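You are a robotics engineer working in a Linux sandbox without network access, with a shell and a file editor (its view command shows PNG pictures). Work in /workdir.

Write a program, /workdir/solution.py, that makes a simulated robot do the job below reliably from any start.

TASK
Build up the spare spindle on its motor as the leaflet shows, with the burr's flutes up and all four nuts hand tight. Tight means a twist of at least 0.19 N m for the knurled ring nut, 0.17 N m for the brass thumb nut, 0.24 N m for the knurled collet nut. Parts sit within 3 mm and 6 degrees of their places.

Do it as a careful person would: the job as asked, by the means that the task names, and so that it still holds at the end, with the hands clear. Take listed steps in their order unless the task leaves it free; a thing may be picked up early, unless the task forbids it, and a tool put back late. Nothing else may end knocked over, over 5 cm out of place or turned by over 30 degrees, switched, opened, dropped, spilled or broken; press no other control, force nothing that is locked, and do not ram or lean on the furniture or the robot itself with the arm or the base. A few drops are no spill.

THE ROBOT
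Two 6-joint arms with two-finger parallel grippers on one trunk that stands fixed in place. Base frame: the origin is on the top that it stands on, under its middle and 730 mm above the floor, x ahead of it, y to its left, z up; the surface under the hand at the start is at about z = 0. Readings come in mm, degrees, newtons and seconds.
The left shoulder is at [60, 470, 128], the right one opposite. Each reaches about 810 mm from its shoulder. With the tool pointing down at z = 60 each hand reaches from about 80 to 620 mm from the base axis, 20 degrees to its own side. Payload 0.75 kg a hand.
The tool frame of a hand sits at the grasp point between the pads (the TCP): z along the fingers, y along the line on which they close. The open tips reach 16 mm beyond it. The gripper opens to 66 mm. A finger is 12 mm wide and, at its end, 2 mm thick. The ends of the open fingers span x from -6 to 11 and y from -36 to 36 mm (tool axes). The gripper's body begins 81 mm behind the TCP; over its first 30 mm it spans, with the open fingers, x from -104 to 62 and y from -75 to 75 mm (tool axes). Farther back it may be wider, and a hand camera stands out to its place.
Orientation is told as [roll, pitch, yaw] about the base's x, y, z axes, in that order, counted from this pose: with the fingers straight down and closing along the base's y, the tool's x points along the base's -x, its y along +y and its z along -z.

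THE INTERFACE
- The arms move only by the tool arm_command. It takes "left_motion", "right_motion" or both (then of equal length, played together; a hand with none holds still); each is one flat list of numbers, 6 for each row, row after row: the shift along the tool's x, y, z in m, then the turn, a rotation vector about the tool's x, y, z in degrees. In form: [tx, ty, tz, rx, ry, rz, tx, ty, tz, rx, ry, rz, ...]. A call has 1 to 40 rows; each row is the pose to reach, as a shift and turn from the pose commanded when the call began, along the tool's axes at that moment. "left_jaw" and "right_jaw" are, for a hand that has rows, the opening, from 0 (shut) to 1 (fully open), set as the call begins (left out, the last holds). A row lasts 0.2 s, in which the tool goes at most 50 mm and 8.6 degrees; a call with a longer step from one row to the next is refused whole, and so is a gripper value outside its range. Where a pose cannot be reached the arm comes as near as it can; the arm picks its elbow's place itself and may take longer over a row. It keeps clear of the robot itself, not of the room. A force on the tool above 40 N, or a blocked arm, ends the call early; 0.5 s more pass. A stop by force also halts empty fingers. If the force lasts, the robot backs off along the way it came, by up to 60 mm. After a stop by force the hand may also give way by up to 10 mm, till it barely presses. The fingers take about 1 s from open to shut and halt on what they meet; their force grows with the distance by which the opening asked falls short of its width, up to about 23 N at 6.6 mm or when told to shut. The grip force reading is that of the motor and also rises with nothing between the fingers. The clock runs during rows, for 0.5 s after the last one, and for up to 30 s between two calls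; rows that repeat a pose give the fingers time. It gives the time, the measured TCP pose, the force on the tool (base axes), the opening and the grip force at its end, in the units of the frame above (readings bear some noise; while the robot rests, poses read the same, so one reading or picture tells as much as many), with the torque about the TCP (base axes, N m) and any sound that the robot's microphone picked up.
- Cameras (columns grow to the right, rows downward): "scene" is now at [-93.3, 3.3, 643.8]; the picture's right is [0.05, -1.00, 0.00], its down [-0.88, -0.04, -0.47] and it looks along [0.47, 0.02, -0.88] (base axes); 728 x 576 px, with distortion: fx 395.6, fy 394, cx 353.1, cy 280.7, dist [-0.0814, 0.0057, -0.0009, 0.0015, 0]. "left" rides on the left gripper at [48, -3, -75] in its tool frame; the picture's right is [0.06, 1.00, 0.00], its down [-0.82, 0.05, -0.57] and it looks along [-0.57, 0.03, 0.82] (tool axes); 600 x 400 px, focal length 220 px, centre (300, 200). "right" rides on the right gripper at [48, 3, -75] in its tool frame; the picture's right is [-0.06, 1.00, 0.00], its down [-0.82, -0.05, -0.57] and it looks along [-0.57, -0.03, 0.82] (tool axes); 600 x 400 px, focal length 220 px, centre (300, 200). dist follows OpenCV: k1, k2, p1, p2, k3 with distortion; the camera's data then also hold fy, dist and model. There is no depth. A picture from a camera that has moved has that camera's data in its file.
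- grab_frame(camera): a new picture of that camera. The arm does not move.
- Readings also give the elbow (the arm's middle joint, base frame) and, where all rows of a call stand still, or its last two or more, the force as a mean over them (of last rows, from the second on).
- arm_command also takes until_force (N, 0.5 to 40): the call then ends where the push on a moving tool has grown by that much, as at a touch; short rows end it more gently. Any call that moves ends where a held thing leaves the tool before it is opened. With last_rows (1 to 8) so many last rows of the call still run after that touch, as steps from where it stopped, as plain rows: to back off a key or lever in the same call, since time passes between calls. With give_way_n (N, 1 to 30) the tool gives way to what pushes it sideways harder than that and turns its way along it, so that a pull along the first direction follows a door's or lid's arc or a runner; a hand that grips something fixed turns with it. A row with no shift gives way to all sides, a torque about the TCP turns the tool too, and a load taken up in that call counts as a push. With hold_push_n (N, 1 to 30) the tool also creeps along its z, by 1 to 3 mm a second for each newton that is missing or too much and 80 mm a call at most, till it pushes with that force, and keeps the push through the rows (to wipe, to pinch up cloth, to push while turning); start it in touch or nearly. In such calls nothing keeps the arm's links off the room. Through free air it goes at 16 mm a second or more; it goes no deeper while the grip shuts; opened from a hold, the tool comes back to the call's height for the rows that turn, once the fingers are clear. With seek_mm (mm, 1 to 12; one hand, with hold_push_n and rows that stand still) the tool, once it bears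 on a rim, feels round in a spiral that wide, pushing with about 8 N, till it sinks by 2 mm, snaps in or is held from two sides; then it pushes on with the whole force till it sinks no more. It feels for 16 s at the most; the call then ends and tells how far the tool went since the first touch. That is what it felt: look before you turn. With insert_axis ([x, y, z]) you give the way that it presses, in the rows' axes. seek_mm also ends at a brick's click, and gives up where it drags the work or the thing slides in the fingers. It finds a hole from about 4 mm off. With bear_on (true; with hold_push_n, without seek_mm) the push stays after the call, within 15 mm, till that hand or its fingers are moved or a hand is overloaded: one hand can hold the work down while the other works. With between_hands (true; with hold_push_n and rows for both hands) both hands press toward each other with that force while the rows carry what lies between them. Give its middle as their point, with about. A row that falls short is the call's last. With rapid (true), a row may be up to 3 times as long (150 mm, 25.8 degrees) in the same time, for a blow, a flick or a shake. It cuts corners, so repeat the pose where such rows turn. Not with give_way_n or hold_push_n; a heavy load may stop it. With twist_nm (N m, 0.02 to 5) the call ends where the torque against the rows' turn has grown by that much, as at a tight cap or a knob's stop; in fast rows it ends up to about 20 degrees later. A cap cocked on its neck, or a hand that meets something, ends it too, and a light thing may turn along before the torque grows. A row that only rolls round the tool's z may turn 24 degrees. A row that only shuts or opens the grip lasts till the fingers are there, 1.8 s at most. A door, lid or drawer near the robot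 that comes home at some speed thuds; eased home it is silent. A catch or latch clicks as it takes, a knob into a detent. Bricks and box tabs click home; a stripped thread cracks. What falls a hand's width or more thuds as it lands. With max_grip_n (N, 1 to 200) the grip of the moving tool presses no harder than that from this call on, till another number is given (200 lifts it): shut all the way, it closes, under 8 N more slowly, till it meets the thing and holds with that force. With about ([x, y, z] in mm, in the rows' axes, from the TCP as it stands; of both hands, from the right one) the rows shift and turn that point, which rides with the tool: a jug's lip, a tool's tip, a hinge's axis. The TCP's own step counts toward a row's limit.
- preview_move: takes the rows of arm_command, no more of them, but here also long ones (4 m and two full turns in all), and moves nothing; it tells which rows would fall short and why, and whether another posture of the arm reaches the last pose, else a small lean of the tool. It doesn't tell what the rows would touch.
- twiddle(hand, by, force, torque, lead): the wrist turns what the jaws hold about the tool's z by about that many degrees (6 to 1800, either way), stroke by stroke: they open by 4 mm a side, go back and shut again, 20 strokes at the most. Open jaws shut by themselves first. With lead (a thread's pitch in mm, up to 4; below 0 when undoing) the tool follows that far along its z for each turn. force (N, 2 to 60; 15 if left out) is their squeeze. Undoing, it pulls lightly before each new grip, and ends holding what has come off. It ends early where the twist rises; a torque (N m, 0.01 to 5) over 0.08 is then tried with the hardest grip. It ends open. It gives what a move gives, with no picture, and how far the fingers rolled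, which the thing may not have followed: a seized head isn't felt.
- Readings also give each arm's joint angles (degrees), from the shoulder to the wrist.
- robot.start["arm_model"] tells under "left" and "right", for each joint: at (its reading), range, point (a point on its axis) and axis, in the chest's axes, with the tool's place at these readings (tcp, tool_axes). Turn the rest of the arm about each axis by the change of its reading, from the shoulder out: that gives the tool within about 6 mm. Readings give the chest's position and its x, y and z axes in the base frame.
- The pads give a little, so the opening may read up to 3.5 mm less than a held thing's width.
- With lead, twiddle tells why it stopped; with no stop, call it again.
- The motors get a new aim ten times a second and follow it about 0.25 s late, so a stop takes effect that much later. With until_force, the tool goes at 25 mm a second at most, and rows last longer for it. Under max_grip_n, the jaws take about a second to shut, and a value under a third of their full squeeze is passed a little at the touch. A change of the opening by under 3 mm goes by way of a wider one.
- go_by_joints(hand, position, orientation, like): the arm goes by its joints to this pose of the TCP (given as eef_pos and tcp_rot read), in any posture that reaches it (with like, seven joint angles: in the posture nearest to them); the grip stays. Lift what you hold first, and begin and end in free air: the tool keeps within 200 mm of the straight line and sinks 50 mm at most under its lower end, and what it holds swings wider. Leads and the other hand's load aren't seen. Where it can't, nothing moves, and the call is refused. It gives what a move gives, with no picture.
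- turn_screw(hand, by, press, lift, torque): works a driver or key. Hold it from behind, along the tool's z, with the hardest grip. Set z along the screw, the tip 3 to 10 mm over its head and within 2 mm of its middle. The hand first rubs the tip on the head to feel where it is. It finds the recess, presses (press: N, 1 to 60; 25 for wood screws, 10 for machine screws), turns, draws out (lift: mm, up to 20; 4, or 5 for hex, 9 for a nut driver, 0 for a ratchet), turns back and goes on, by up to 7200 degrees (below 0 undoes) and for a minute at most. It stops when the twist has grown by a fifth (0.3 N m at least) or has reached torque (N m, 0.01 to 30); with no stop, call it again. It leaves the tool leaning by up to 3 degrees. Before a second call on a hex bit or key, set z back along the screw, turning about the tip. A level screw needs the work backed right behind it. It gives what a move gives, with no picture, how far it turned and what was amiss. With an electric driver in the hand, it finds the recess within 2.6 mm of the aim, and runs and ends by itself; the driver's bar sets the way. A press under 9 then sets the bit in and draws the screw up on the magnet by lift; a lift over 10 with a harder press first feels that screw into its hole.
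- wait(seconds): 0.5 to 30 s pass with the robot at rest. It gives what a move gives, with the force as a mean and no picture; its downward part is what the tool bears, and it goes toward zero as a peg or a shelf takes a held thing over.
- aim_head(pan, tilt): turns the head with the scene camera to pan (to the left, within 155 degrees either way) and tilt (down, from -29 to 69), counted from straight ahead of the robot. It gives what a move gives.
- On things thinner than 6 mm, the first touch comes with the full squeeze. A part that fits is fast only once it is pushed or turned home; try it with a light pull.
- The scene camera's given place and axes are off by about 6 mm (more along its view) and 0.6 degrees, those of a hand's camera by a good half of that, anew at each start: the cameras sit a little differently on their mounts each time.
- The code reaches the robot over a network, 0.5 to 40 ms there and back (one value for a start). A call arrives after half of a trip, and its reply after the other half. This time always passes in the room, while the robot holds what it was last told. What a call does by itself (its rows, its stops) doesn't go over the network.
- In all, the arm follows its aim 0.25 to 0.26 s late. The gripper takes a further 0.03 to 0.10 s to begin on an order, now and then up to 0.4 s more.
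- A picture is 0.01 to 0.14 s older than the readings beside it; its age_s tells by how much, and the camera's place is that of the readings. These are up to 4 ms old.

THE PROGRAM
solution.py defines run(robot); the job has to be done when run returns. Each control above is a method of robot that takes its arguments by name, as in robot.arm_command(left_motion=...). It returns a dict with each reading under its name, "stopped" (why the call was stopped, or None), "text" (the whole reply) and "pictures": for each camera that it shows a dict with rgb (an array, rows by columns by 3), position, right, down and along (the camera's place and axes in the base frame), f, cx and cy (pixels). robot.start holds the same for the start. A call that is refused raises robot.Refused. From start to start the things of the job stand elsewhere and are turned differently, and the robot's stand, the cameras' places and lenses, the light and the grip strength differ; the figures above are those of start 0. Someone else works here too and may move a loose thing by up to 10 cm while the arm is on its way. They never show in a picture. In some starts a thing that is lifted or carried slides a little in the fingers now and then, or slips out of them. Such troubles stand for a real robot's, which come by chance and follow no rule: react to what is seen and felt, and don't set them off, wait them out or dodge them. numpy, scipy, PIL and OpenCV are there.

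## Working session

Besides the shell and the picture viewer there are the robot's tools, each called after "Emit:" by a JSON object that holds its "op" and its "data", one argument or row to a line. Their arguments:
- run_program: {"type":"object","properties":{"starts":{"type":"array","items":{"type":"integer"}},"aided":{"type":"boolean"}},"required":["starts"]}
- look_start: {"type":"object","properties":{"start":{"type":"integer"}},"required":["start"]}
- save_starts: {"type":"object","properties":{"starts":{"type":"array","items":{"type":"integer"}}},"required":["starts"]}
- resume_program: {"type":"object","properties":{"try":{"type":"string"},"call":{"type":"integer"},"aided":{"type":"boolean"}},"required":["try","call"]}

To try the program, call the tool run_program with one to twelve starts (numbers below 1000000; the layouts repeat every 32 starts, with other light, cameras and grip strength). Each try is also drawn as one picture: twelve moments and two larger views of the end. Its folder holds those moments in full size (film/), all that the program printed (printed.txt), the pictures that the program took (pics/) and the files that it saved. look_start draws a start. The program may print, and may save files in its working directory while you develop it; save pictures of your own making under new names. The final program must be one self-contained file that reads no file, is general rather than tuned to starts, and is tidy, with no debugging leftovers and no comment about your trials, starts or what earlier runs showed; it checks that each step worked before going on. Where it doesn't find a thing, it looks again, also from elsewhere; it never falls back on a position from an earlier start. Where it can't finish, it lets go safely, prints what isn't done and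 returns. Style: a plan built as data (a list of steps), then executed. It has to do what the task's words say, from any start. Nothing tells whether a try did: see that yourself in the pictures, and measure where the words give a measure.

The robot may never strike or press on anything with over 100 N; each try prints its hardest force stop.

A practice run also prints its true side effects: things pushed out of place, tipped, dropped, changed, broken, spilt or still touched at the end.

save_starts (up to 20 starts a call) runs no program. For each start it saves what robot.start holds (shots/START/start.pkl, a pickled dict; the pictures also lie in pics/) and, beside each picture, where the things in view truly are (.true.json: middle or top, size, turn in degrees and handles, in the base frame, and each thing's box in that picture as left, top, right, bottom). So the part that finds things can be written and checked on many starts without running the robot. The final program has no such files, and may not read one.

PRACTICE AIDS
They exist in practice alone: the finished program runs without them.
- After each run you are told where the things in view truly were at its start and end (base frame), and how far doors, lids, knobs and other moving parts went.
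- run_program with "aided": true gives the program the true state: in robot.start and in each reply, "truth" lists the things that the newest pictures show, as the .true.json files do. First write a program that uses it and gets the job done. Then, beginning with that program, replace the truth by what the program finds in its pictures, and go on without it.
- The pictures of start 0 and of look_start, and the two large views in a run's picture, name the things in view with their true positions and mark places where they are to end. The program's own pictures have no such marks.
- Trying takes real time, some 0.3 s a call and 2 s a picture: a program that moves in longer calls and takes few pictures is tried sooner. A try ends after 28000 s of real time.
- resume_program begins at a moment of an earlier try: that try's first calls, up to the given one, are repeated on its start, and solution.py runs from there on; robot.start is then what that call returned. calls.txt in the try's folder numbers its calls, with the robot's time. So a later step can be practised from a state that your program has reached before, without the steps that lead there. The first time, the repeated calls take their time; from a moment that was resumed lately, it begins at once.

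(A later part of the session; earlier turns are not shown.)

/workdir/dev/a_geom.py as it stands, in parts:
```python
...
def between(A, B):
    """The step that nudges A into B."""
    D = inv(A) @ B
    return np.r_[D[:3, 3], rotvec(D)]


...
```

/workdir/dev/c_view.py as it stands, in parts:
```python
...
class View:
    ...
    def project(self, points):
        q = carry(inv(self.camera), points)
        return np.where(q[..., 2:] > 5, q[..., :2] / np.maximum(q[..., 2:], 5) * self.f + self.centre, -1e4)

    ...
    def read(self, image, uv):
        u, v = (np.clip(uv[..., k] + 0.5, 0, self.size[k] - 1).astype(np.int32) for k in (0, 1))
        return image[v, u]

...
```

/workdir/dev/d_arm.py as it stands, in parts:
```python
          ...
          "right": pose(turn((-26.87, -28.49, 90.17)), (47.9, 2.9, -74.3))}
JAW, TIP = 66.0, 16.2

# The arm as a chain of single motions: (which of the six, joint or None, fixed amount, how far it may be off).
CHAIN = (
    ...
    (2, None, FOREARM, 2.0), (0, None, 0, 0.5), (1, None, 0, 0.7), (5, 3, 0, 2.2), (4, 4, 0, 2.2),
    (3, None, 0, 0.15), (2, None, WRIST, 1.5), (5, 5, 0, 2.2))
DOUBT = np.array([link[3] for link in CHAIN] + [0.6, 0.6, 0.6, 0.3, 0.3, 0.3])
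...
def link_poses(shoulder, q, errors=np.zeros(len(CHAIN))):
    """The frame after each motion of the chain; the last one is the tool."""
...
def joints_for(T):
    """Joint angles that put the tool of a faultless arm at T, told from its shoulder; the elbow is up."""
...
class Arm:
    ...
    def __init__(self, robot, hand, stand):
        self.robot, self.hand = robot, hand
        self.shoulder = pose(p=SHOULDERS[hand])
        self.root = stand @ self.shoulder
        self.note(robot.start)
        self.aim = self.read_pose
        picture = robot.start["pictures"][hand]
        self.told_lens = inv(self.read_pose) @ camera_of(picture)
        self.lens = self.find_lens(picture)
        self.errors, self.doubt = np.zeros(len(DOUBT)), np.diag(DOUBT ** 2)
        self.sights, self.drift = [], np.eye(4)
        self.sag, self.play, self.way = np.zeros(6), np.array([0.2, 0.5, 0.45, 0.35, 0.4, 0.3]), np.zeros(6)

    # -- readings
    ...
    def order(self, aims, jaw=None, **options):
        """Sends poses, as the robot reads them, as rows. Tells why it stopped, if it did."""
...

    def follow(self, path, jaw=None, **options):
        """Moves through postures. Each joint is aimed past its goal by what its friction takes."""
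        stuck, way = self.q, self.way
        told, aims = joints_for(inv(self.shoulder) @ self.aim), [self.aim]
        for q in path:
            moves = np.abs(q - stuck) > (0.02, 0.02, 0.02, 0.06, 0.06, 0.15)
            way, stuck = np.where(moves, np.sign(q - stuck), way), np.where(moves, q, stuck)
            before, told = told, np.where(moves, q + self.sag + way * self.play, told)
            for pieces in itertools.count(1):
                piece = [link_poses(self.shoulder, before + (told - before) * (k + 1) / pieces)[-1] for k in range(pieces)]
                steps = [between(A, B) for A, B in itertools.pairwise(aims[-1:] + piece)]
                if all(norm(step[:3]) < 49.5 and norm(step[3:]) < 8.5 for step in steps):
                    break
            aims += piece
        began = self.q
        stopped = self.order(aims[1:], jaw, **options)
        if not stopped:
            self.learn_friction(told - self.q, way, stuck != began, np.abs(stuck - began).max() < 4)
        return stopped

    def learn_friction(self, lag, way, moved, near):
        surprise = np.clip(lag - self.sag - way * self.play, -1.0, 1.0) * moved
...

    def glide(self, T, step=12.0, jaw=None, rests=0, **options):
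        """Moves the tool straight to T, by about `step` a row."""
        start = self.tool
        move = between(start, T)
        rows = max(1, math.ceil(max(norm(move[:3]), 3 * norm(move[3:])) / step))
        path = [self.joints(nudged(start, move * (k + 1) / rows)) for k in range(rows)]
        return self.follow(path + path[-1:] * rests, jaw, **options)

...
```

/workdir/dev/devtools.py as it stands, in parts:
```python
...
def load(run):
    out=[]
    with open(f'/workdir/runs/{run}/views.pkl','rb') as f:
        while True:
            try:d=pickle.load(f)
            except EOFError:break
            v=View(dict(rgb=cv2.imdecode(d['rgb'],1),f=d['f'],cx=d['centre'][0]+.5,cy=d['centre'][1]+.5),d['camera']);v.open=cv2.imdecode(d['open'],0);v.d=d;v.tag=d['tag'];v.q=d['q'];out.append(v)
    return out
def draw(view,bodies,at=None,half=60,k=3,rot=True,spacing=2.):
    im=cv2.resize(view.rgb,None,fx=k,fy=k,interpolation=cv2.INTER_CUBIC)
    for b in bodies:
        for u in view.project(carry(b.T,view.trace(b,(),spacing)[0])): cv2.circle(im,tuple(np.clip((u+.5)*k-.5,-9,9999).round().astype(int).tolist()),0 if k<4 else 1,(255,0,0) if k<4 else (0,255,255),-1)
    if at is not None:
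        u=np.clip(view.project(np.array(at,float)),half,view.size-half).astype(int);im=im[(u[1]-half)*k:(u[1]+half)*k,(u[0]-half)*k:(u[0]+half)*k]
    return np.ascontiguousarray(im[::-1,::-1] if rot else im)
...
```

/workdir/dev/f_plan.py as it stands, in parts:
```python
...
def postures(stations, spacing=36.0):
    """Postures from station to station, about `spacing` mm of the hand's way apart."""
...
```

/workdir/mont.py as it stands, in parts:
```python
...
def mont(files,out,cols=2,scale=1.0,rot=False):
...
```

View /tmp/m.png

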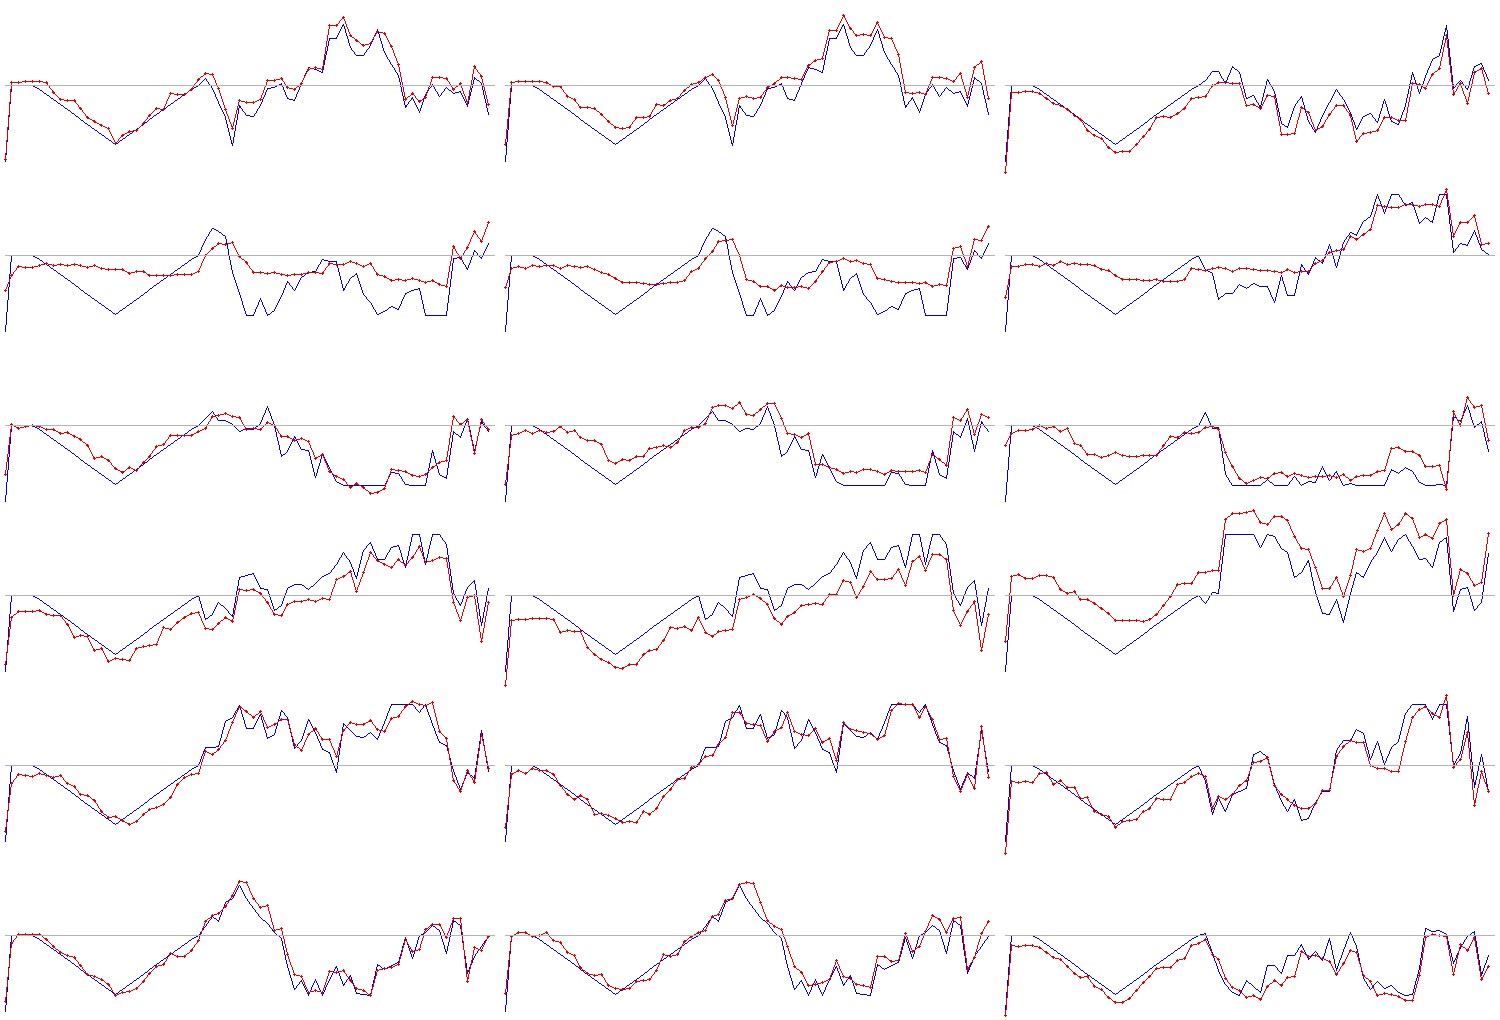

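```bash
cd /workdir; cat > /tmp/t7.py <<'E'
import sys;sys.path.insert(0,'/workdir/dev')
import os;os.chdir('/tmp')
from devtools import *
C=[json.loads(l) for l in open('/workdir/runs/009_start34/calls.jsonl')]
out=pickle.load(open('/workdir/runs/009_start34/fric.pkl','rb'))
C=[c for c in C if 'left_motion' in c['args'] and 'right_motion' in c['args']]
for c,o in list(zip(C,out))[1:32]:
    print(o[0],round(o[2][-1][0],2),o[3][0]+o[4][0],np.delete(c['left_joint angles'],2)*(-1,1,1,-1,1,-1),c['left_eef_pos'],c['left_tcp_rot'])
D=np.array([o[3][0]+o[4][0]-np.delete(c['left_joint angles'],2)*(-1,1,1,-1,1,-1) for c,o in zip(C,out)]);print(D.mean(0),D.std(0)*10)
E
python3 /tmp/t7.py
```

```text
go 0.0 [-29.93  13.47  66.    -0.59  99.51   9.77] [-29.9  13.6  65.8  -0.6  99.6   9.8] [428.8, 255.3, 260.9] [-0.4, -1.1, -39.8]
wait 0.0 [-29.93  13.69  65.91  -0.42  99.75  10.  ] [-29.9  13.8  65.8  -0.4  99.8  10. ] [429.0, 255.9, 259.7] [-0.3, -0.7, -40.0]
wait 0.0 [-29.92  13.68  65.96  -0.42  99.73  10.01] [-29.9  13.8  65.8  -0.4  99.8  10. ] [429.0, 256.0, 259.6] [-0.3, -0.7, -40.0]
wait 0.0 [-29.92  13.67  65.98  -0.42  99.71  10.01] [-29.9  13.8  65.8  -0.4  99.8  10. ] [429.0, 256.0, 259.5] [-0.3, -0.7, -40.0]
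ramp -0.13 [-29.92  13.71  65.96  -0.41  99.78  10.01] [-29.9  13.8  65.8  -0.4  99.9  10. ] [428.9, 256.1, 259.3] [-0.3, -0.6, -40.0]
ramp -0.26 [-29.93  13.77  65.89  -0.52  99.72   9.88] [-29.9  13.8  65.8  -0.5  99.7   9.9] [429.1, 255.4, 259.3] [-0.4, -0.7, -39.9]
ramp -0.39 [-30.2   13.71  65.89  -0.54  99.68   9.71] [-30.2  13.8  65.7  -0.6  99.8   9.7] [428.1, 253.6, 259.7] [-0.4, -0.8, -40.0]
ramp -0.52 [-30.38  13.76  65.78  -0.54  99.74   9.53] [-30.4  13.8  65.7  -0.6  99.8   9.6] [427.6, 252.4, 259.9] [-0.4, -0.8, -40.0]
ramp -0.65 [-30.41  13.71  65.79  -0.79  99.51   9.46] [-30.4  13.8  65.7  -0.8  99.5   9.6] [427.6, 251.1, 260.2] [-0.6, -1.1, -40.0]
ramp -0.78 [-30.4   13.75  65.69  -1.12  99.43   9.42] [-30.4  13.8  65.5  -1.1  99.5   9.5] [427.6, 249.9, 260.5] [-0.9, -1.3, -40.0]
ramp -0.91 [-30.62  13.72  65.62  -1.06  99.21   9.21] [-30.6  13.8  65.5  -1.1  99.3   9.3] [427.6, 248.2, 261.1] [-0.8, -1.6, -40.0]
ramp -1.04 [-30.86  13.68  65.46  -1.09  99.2    8.96] [-30.9  13.8  65.3  -1.1  99.3   9.1] [426.9, 246.4, 262.2] [-0.8, -1.8, -40.0]
ramp -1.17 [-30.96  13.71  65.13  -1.47  99.06   8.9 ] [-31.   13.8  65.   -1.4  99.1   8.9] [427.0, 243.9, 263.8] [-1.1, -2.3, -40.1]
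ramp -1.3 [-31.05  13.65  65.17  -1.41  98.77   8.82] [-31.1  13.8  65.   -1.4  98.9   8.8] [427.4, 243.1, 264.1] [-1.0, -2.6, -40.1]
ramp -1.43 [-31.14  13.62  65.08  -1.76  98.63   8.69] [-31.1  13.8  64.9  -1.8  98.8   8.7] [427.0, 241.2, 264.8] [-1.3, -2.9, -40.1]
ramp -1.56 [-31.53  13.61  64.87  -1.67  98.63   8.41] [-31.5  13.7  64.7  -1.7  98.7   8.4] [426.0, 238.7, 266.0] [-1.2, -3.1, -40.2]
ramp -1.43 [-31.34  13.62  64.75  -1.71  98.55   8.5 ] [-31.4  13.7  64.7  -1.7  98.5   8.5] [427.2, 239.5, 266.6] [-1.2, -3.3, -40.1]
ramp -1.3 [-31.22  13.51  64.87  -1.72  98.44   8.51] [-31.2  13.7  64.7  -1.7  98.5   8.6] [427.5, 240.3, 266.8] [-1.2, -3.4, -40.0]
ramp -1.17 [-31.19  13.56  64.79  -1.41  98.52   8.59] [-31.2  13.6  64.7  -1.4  98.5   8.7] [428.2, 241.4, 266.8] [-0.9, -3.3, -40.0]
ramp -1.04 [-31.01  13.57  65.01  -1.36  98.69   8.78] [-31.   13.6  64.9  -1.4  98.7   8.9] [428.1, 243.3, 265.5] [-0.9, -2.9, -40.0]
ramp -0.91 [-30.8   13.47  65.17  -1.34  98.84   8.99] [-30.8  13.6  65.   -1.3  98.9   9. ] [428.0, 245.3, 265.4] [-0.9, -2.7, -40.0]
ramp -0.78 [-30.62  13.45  65.44  -1.29  98.88   9.17] [-30.6  13.6  65.3  -1.3  99.    9.2] [428.0, 247.0, 264.1] [-0.9, -2.4, -40.0]
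ramp -0.65 [-30.63  13.46  65.48  -0.86  98.97   9.23] [-30.6  13.6  65.3  -0.9  99.1   9.2] [428.4, 248.4, 263.8] [-0.5, -2.2, -40.0]
ramp -0.52 [-30.23  13.45  65.73  -0.91  99.14   9.52] [-30.3  13.6  65.6  -0.9  99.2   9.5] [428.8, 251.5, 262.5] [-0.6, -1.8, -39.9]
ramp -0.39 [-30.24  13.49  65.73  -0.74  99.48   9.44] [-30.3  13.6  65.6  -0.7  99.5   9.5] [428.1, 252.5, 262.2] [-0.5, -1.4, -39.8]
ramp -0.26 [-30.26  13.48  65.73  -0.6   99.66   9.44] [-30.3  13.6  65.6  -0.6  99.8   9.5] [427.7, 253.1, 262.2] [-0.4, -1.2, -39.8]
ramp -0.13 [-30.11  13.49  65.73  -0.49  99.75   9.6 ] [-30.1  13.6  65.6  -0.5  99.8   9.7] [428.2, 254.5, 262.2] [-0.3, -1.1, -39.8]
ramp 0.0 [-29.86  13.57  65.82  -0.46  99.77   9.86] [-29.8  13.7  65.7  -0.5  99.9   9.9] [429.1, 256.3, 261.1] [-0.3, -0.9, -39.8]
rand 0.17 [-29.69  13.99  65.91  -0.88 100.36  10.36] [-29.7  14.1  65.8  -0.9 100.4  10.4] [427.9, 256.8, 257.5] [-0.9, 0.1, -40.2]
rand -0.1 [-29.72  14.17  66.22  -0.9  100.28  10.52] [-29.7  14.3  66.1  -0.9 100.4  10.6] [427.6, 256.6, 254.6] [-1.0, 0.5, -40.4]
rand -0.46 [-30.09  14.3   66.25  -0.75 100.4   10.58] [-30.1  14.4  66.1  -0.8 100.5  10.6] [426.3, 254.8, 253.5] [-0.9, 0.8, -40.8]
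[-0.   -0.1   0.13  0.02 -0.06 -0.06] [0.38 0.42 0.49 0.55 0.54 0.6 ]
```

```bash
cd /workdir; cat > /tmp/t6.py <<'E'
import pickle,numpy as np,cv2
from scipy.optimize import least_squares
np.set_printoptions(suppress=True,linewidth=200,precision=2)
im=np.full((3*260,1560,3),255,np.uint8)
for s in(34,40,42):
  for h in(0,1):
    for half in(0,1):
      out=pickle.load(open(f'runs/009_start{s}/fric.pkl','rb'));n=len(out)//2;o=out[half*n:half*n+n][2:-6];line=f'{s} {h} {half} '
      for j in range(6):
        c=np.array([d[2][-1][j] for d in o]);q=np.array([d[3][h][j] for d in o]);e=c[1:]-q[:-1];dq=np.diff(q)
        def f(x):
            u=e-x[0];return x[2]*np.sign(u)*np.maximum(abs(u)-x[1],0)+0.06*np.clip(u,-x[1],x[1])-dq
        r=min((least_squares(f,[e.mean(),b,1],bounds=([-3,0,.5],[3,2,2.5])) for b in(.1,.3,.7)),key=lambda r:r.cost);line+=f'| {r.x[0]:5.2f} {r.x[1]:4.2f} {r.x[2]:4.2f} {r.fun.std():.2f}'
        if s==34 and (h,half)!=(1,0):
            row=h+half
            for a,b in zip(e,dq):cv2.circle(im,(int(j*260+130+a*90),int(row*260+130-b*90)),2,(0,0,200),-1)
            cv2.rectangle(im,(j*260,row*260),(j*260+260,row*260+260),(0,0,0));cv2.line(im,(j*260,row*260+130),(j*260+260,row*260+130),(150,150,150))
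      print(line)
cv2.imwrite('/tmp/m.png',im)
E
python3 /tmp/t6.py
```

```text
34 0 0 | -0.20 0.13 1.03 0.10| -0.36 0.74 0.62 0.07| -0.12 0.10 0.50 0.12|  0.31 0.11 0.83 0.11| -0.01 0.23 0.86 0.11| -0.05 0.06 0.72 0.13
34 0 1 | -0.13 0.07 0.76 0.10| -0.12 0.69 1.60 0.05| -0.16 0.33 0.52 0.08|  0.56 0.10 0.80 0.14|  0.01 0.12 0.71 0.12| -0.13 0.06 0.75 0.19
34 1 0 |  0.25 0.12 0.93 0.12| -0.23 0.59 1.17 0.07| -0.31 0.19 0.51 0.07| -0.88 0.09 0.67 0.15|  0.05 0.09 0.59 0.13|  0.61 0.13 0.92 0.22
34 1 1 |  0.26 0.15 1.09 0.08| -0.51 0.68 0.50 0.06|  0.08 0.59 0.93 0.10| -0.69 0.14 0.91 0.09|  0.07 0.16 0.83 0.15|  0.25 0.08 0.85 0.12
40 0 0 | -0.32 0.22 1.08 0.07| -0.27 0.64 0.75 0.06| -0.27 0.30 0.79 0.11|  0.49 0.09 0.74 0.10|  0.02 0.05 0.73 0.14| -0.14 0.10 0.78 0.13
40 0 1 | -0.21 0.17 0.87 0.10| -0.10 0.61 1.00 0.05| -0.37 0.43 1.16 0.07|  0.83 0.13 0.98 0.14|  0.15 0.18 0.90 0.13| -0.38 0.01 0.77 0.18
40 1 0 | -0.05 0.16 0.96 0.07| -0.40 0.62 1.14 0.05| -0.02 0.32 0.56 0.08|  0.38 0.08 0.75 0.12| -0.07 0.25 1.13 0.11| -0.09 0.12 1.03 0.18
40 1 1 | -0.08 0.21 1.07 0.08| -0.79 0.73 0.59 0.06|  0.08 0.22 0.73 0.11|  0.27 0.17 0.91 0.12| -0.10 0.13 0.76 0.15|  0.00 0.02 0.71 0.15
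42 0 0 | -0.35 0.26 1.24 0.11| -0.14 0.86 1.20 0.08| -0.33 0.28 0.82 0.13|  0.58 0.11 0.76 0.10|  0.07 0.18 0.73 0.17| -0.22 0.03 0.64 0.13
42 0 1 | -0.23 0.23 1.00 0.12|  0.02 0.42 0.53 0.08| -0.40 0.71 1.60 0.07|  0.90 0.00 0.67 0.14|  0.23 0.18 0.66 0.13| -0.49 0.07 0.73 0.21
42 1 0 |  0.30 0.19 1.01 0.11| -0.12 0.78 1.51 0.06| -0.33 0.37 0.79 0.09| -0.79 0.14 0.85 0.13| -0.03 0.16 0.73 0.15|  0.60 0.00 0.60 0.19
42 1 1 |  0.21 0.20 1.08 0.11| -0.37 0.64 0.89 0.08| -0.19 0.14 0.50 0.14| -0.62 0.16 0.94 0.11|  0.08 0.10 0.69 0.17|  0.19 0.03 0.67 0.12
```

View /tmp/m.png

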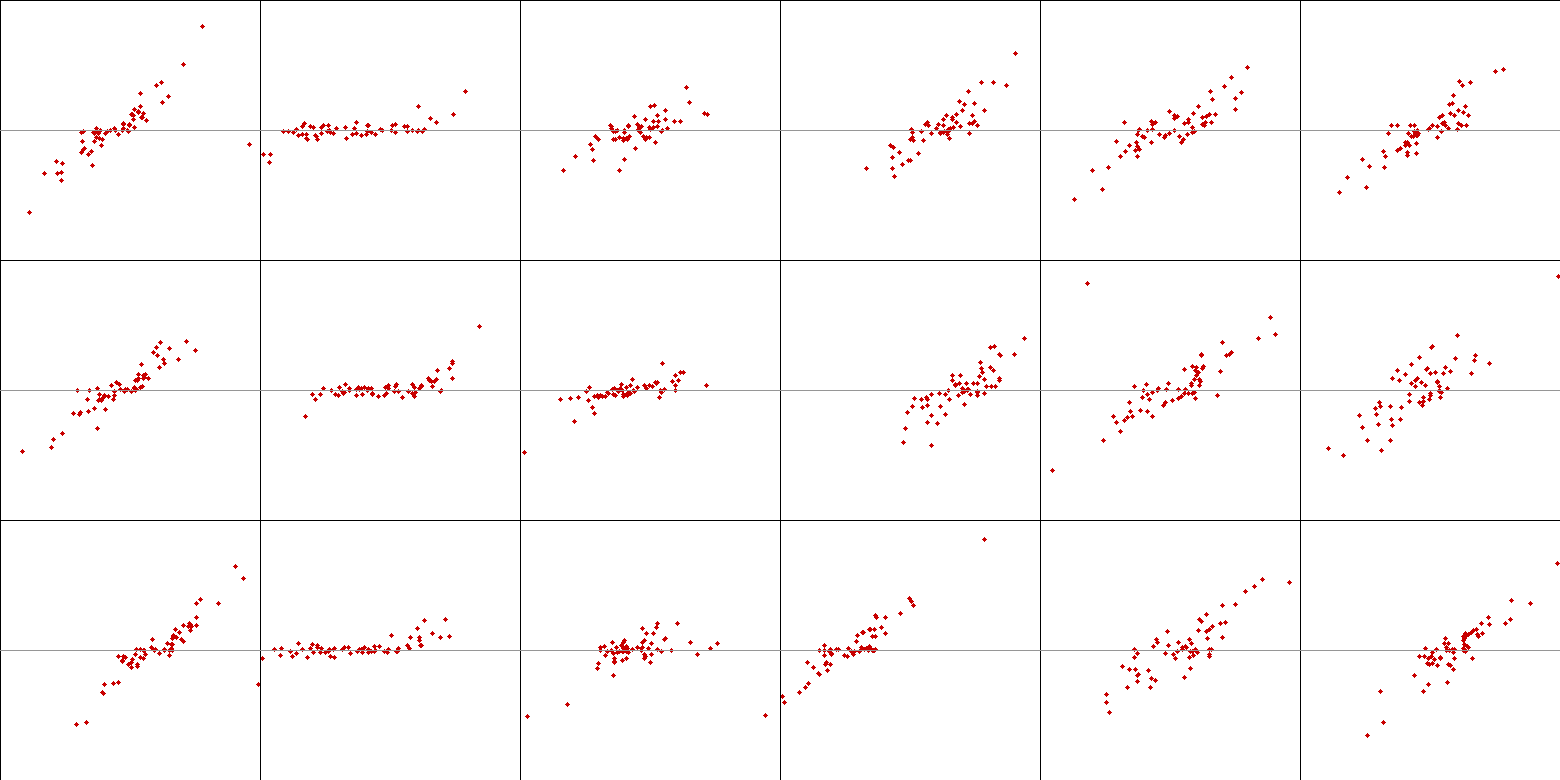

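```bash
cd /workdir; cat > /tmp/t8.py <<'E'
import sys;sys.path.insert(0,'/workdir/dev')
import os;os.chdir('/tmp')
from devtools import *
from scipy.optimize import least_squares
R={}
for s in(34,40,42):
  rows=[]
  for h in(0,1):
    for half in(0,1):
      out=pickle.load(open(f'/workdir/runs/009_start{s}/fric.pkl','rb'));n=len(out)//2;o=out[half*n:half*n+n][2:-6];res=[]
      for j in range(6):
        c=np.array([d[2][-1][j] for d in o]);q=np.array([d[3][h][j] for d in o]);e=c[1:]-q[:-1];dq=np.diff(q);b=(.17,.67,.3,.11,.15,.06)[j]
        def f(x):
            u=e-x[0];return dq-x[1]*np.sign(u)*np.maximum(abs(u)-b,0)-0.06*np.clip(u,-b,b)
        res.append(least_squares(f,[e.mean(),1]).fun)
      rows.append(np.array(res).T)
      if s==34:
        L=np.array([between(link_poses(np.eye(4),d[4][h]+d[2][-1])[-1],link_poses(np.eye(4),d[4][h]+d[3][h])[-1]) for d in o]);print('tool lag mean',L.mean(0),'std',L.std(0))
        o=out[half*n:half*n+n][-6:];L=np.array([between(link_poses(np.eye(4),d[4][h]+d[2][-1])[-1],link_poses(np.eye(4),d[4][h]+d[3][h])[-1]) for d in o]);print('   dither mean',L.mean(0),'std',L.std(0))
  R[s]=np.concatenate(rows)
for a,b in((34,40),(34,42),(40,42)):print([round(np.corrcoef(R[a][:,j],R[b][:,j])[0,1],2) for j in range(6)])
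A=np.concatenate(list(R.values()));print(np.corrcoef(A.T));print([round(np.corrcoef(A[1:,j],A[:-1,j])[0,1],2) for j in range(6)])
E
python3 /tmp/t8.py
```

```text
tool lag mean [-0.45  0.41  3.72  0.4   0.48 -0.09] std [1.19 1.1  4.14 0.18 0.7  0.19]
   dither mean [-0.73  0.27  3.56  0.41  0.39 -0.09] std [0.72 0.45 1.01 0.06 0.16 0.12]
tool lag mean [ 2.16 -0.04  1.37  0.2   0.5  -0.25] std [2.24 1.61 3.32 0.44 0.54 0.24]
   dither mean [ 1.61 -0.88  1.3   0.36  0.36 -0.26] std [0.45 0.62 0.57 0.05 0.11 0.18]
tool lag mean [ 1.57  0.89  2.63 -0.76  0.19  0.13] std [1.99 1.22 3.22 0.28 0.61 0.22]
   dither mean [ 0.69  0.39  2.16 -0.67  0.09  0.1 ] std [0.71 0.52 0.77 0.13 0.12 0.1 ]
tool lag mean [-0.07  0.16  4.03 -0.36  0.71  0.01] std [1.19 1.3  4.22 0.33 0.61 0.19]
   dither mean [-0.72 -0.09  5.66 -0.27  0.76 -0.03] std [0.64 0.51 1.55 0.07 0.11 0.12]
[np.float64(0.13), np.float64(0.09), np.float64(0.18), np.float64(0.12), np.float64(0.14), np.float64(0.18)]
[np.float64(-0.07), np.float64(0.04), np.float64(0.12), np.float64(-0.02), np.float64(0.14), np.float64(-0.04)]
[np.float64(0.15), np.float64(0.18), np.float64(0.13), np.float64(0.17), np.float64(0.04), np.float64(0.08)]
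[[ 1.    0.01  0.04 -0.5  -0.01  0.49]
 [ 0.01  1.   -0.43  0.03  0.3   0.04]
 [ 0.04 -0.43  1.    0.01 -0.47 -0.02]
 [-0.5   0.03  0.01  1.   -0.05 -0.51]
 [-0.01  0.3  -0.47 -0.05  1.    0.04]
 [ 0.49  0.04 -0.02 -0.51  0.04  1.  ]]
[np.float64(0.19), np.float64(-0.11), np.float64(0.09), np.float64(0.01), np.float64(0.04), np.float64(-0.05)]
```

```bash
cd /workdir; python3 - <<'E'
s=open('dev/d_arm.py').read()
a=s.index("    def follow(self");b=s.index("    def glide(self")
s=s[:a]+'''    def follow(self, path, jaw=None, **options):
        """Moves through postures. Each joint is aimed past its goal by what its friction takes."""
        began = stuck = self.q
        told, aims, way = joints_for(inv(self.shoulder) @ self.aim), [self.aim], np.zeros(6)
        for q in path:
            moves = np.abs(q - stuck) > (0.025, 0.04, 0.04, 0.06, 0.06, 0.1)
            way, stuck = np.where(moves, np.sign(q - stuck), way), np.where(moves, q, stuck)
            before, told = told, stuck + self.sag + way * PLAY
            for pieces in itertools.count(1):
                piece = [link_poses(self.shoulder, before + (told - before) * (k + 1) / pieces)[-1] for k in range(pieces)]
                steps = [between(A, B) for A, B in itertools.pairwise(aims[-1:] + piece)]
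                if all(norm(step[:3]) < 49.5 and norm(step[3:]) < 8.5 for step in steps):
                    break
            aims += piece
        stopped = self.order(aims[1:], jaw, **options)
        if not stopped and "until_force" not in options:
            trust = 0.8 if np.abs(stuck - began).max() > 15 else 0.4
            self.sag = np.clip(self.sag + trust * np.clip(stuck - self.q, -1, 1) * np.abs(way), -2, 2)
        return stopped

'''+s[b:]
s=s.replace("        self.sag, self.play, self.way = np.zeros(6), np.array([0.2, 0.5, 0.45, 0.35, 0.4, 0.3]), np.zeros(6)\n","        self.sag = np.zeros(6)\n")
s=s.replace("JAW, TIP = 66.0, 16.2\n","JAW, TIP = 66.0, 16.2\nPLAY = np.array([0.17, 0.62, 0.3, 0.11, 0.15, 0.06])      # by which friction holds each joint back\n")
s=s.replace("(5, 5, 0, 2.2))","(5, 5, 0, 3.0))")
open('dev/d_arm.py','w').write(s)
E
cat > /tmp/t9.py <<'E'
import sys;sys.path.insert(0,'/workdir/dev')
import os;os.chdir('/tmp')
from devtools import *
out=[]
for run in('008_start41','008_start36','008_start32','008_start34'):
    tr,m,stand=pickle.load(open(f'/workdir/runs/{run}/truth.pkl','rb'))
    for v in load(run):
        if v.tag in sys.argv[1].split(','):
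            P=[np.array(t['centre'])-m for t in tr.values() if t['name']==v.tag];p=min(P,key=lambda p:norm(v.project(p)-(300,140)))
            h=int(sys.argv[2]);out.append(draw(v,[],p,h,int(sys.argv[3])))
mont(out[:int(sys.argv[5])],'/tmp/m.png',int(sys.argv[4]));print(len(out))
E
python3 /tmp/t9.py "spring collet,knurled collet nut,brass thumb nut" 36 3 7 28
```

```text
28
```

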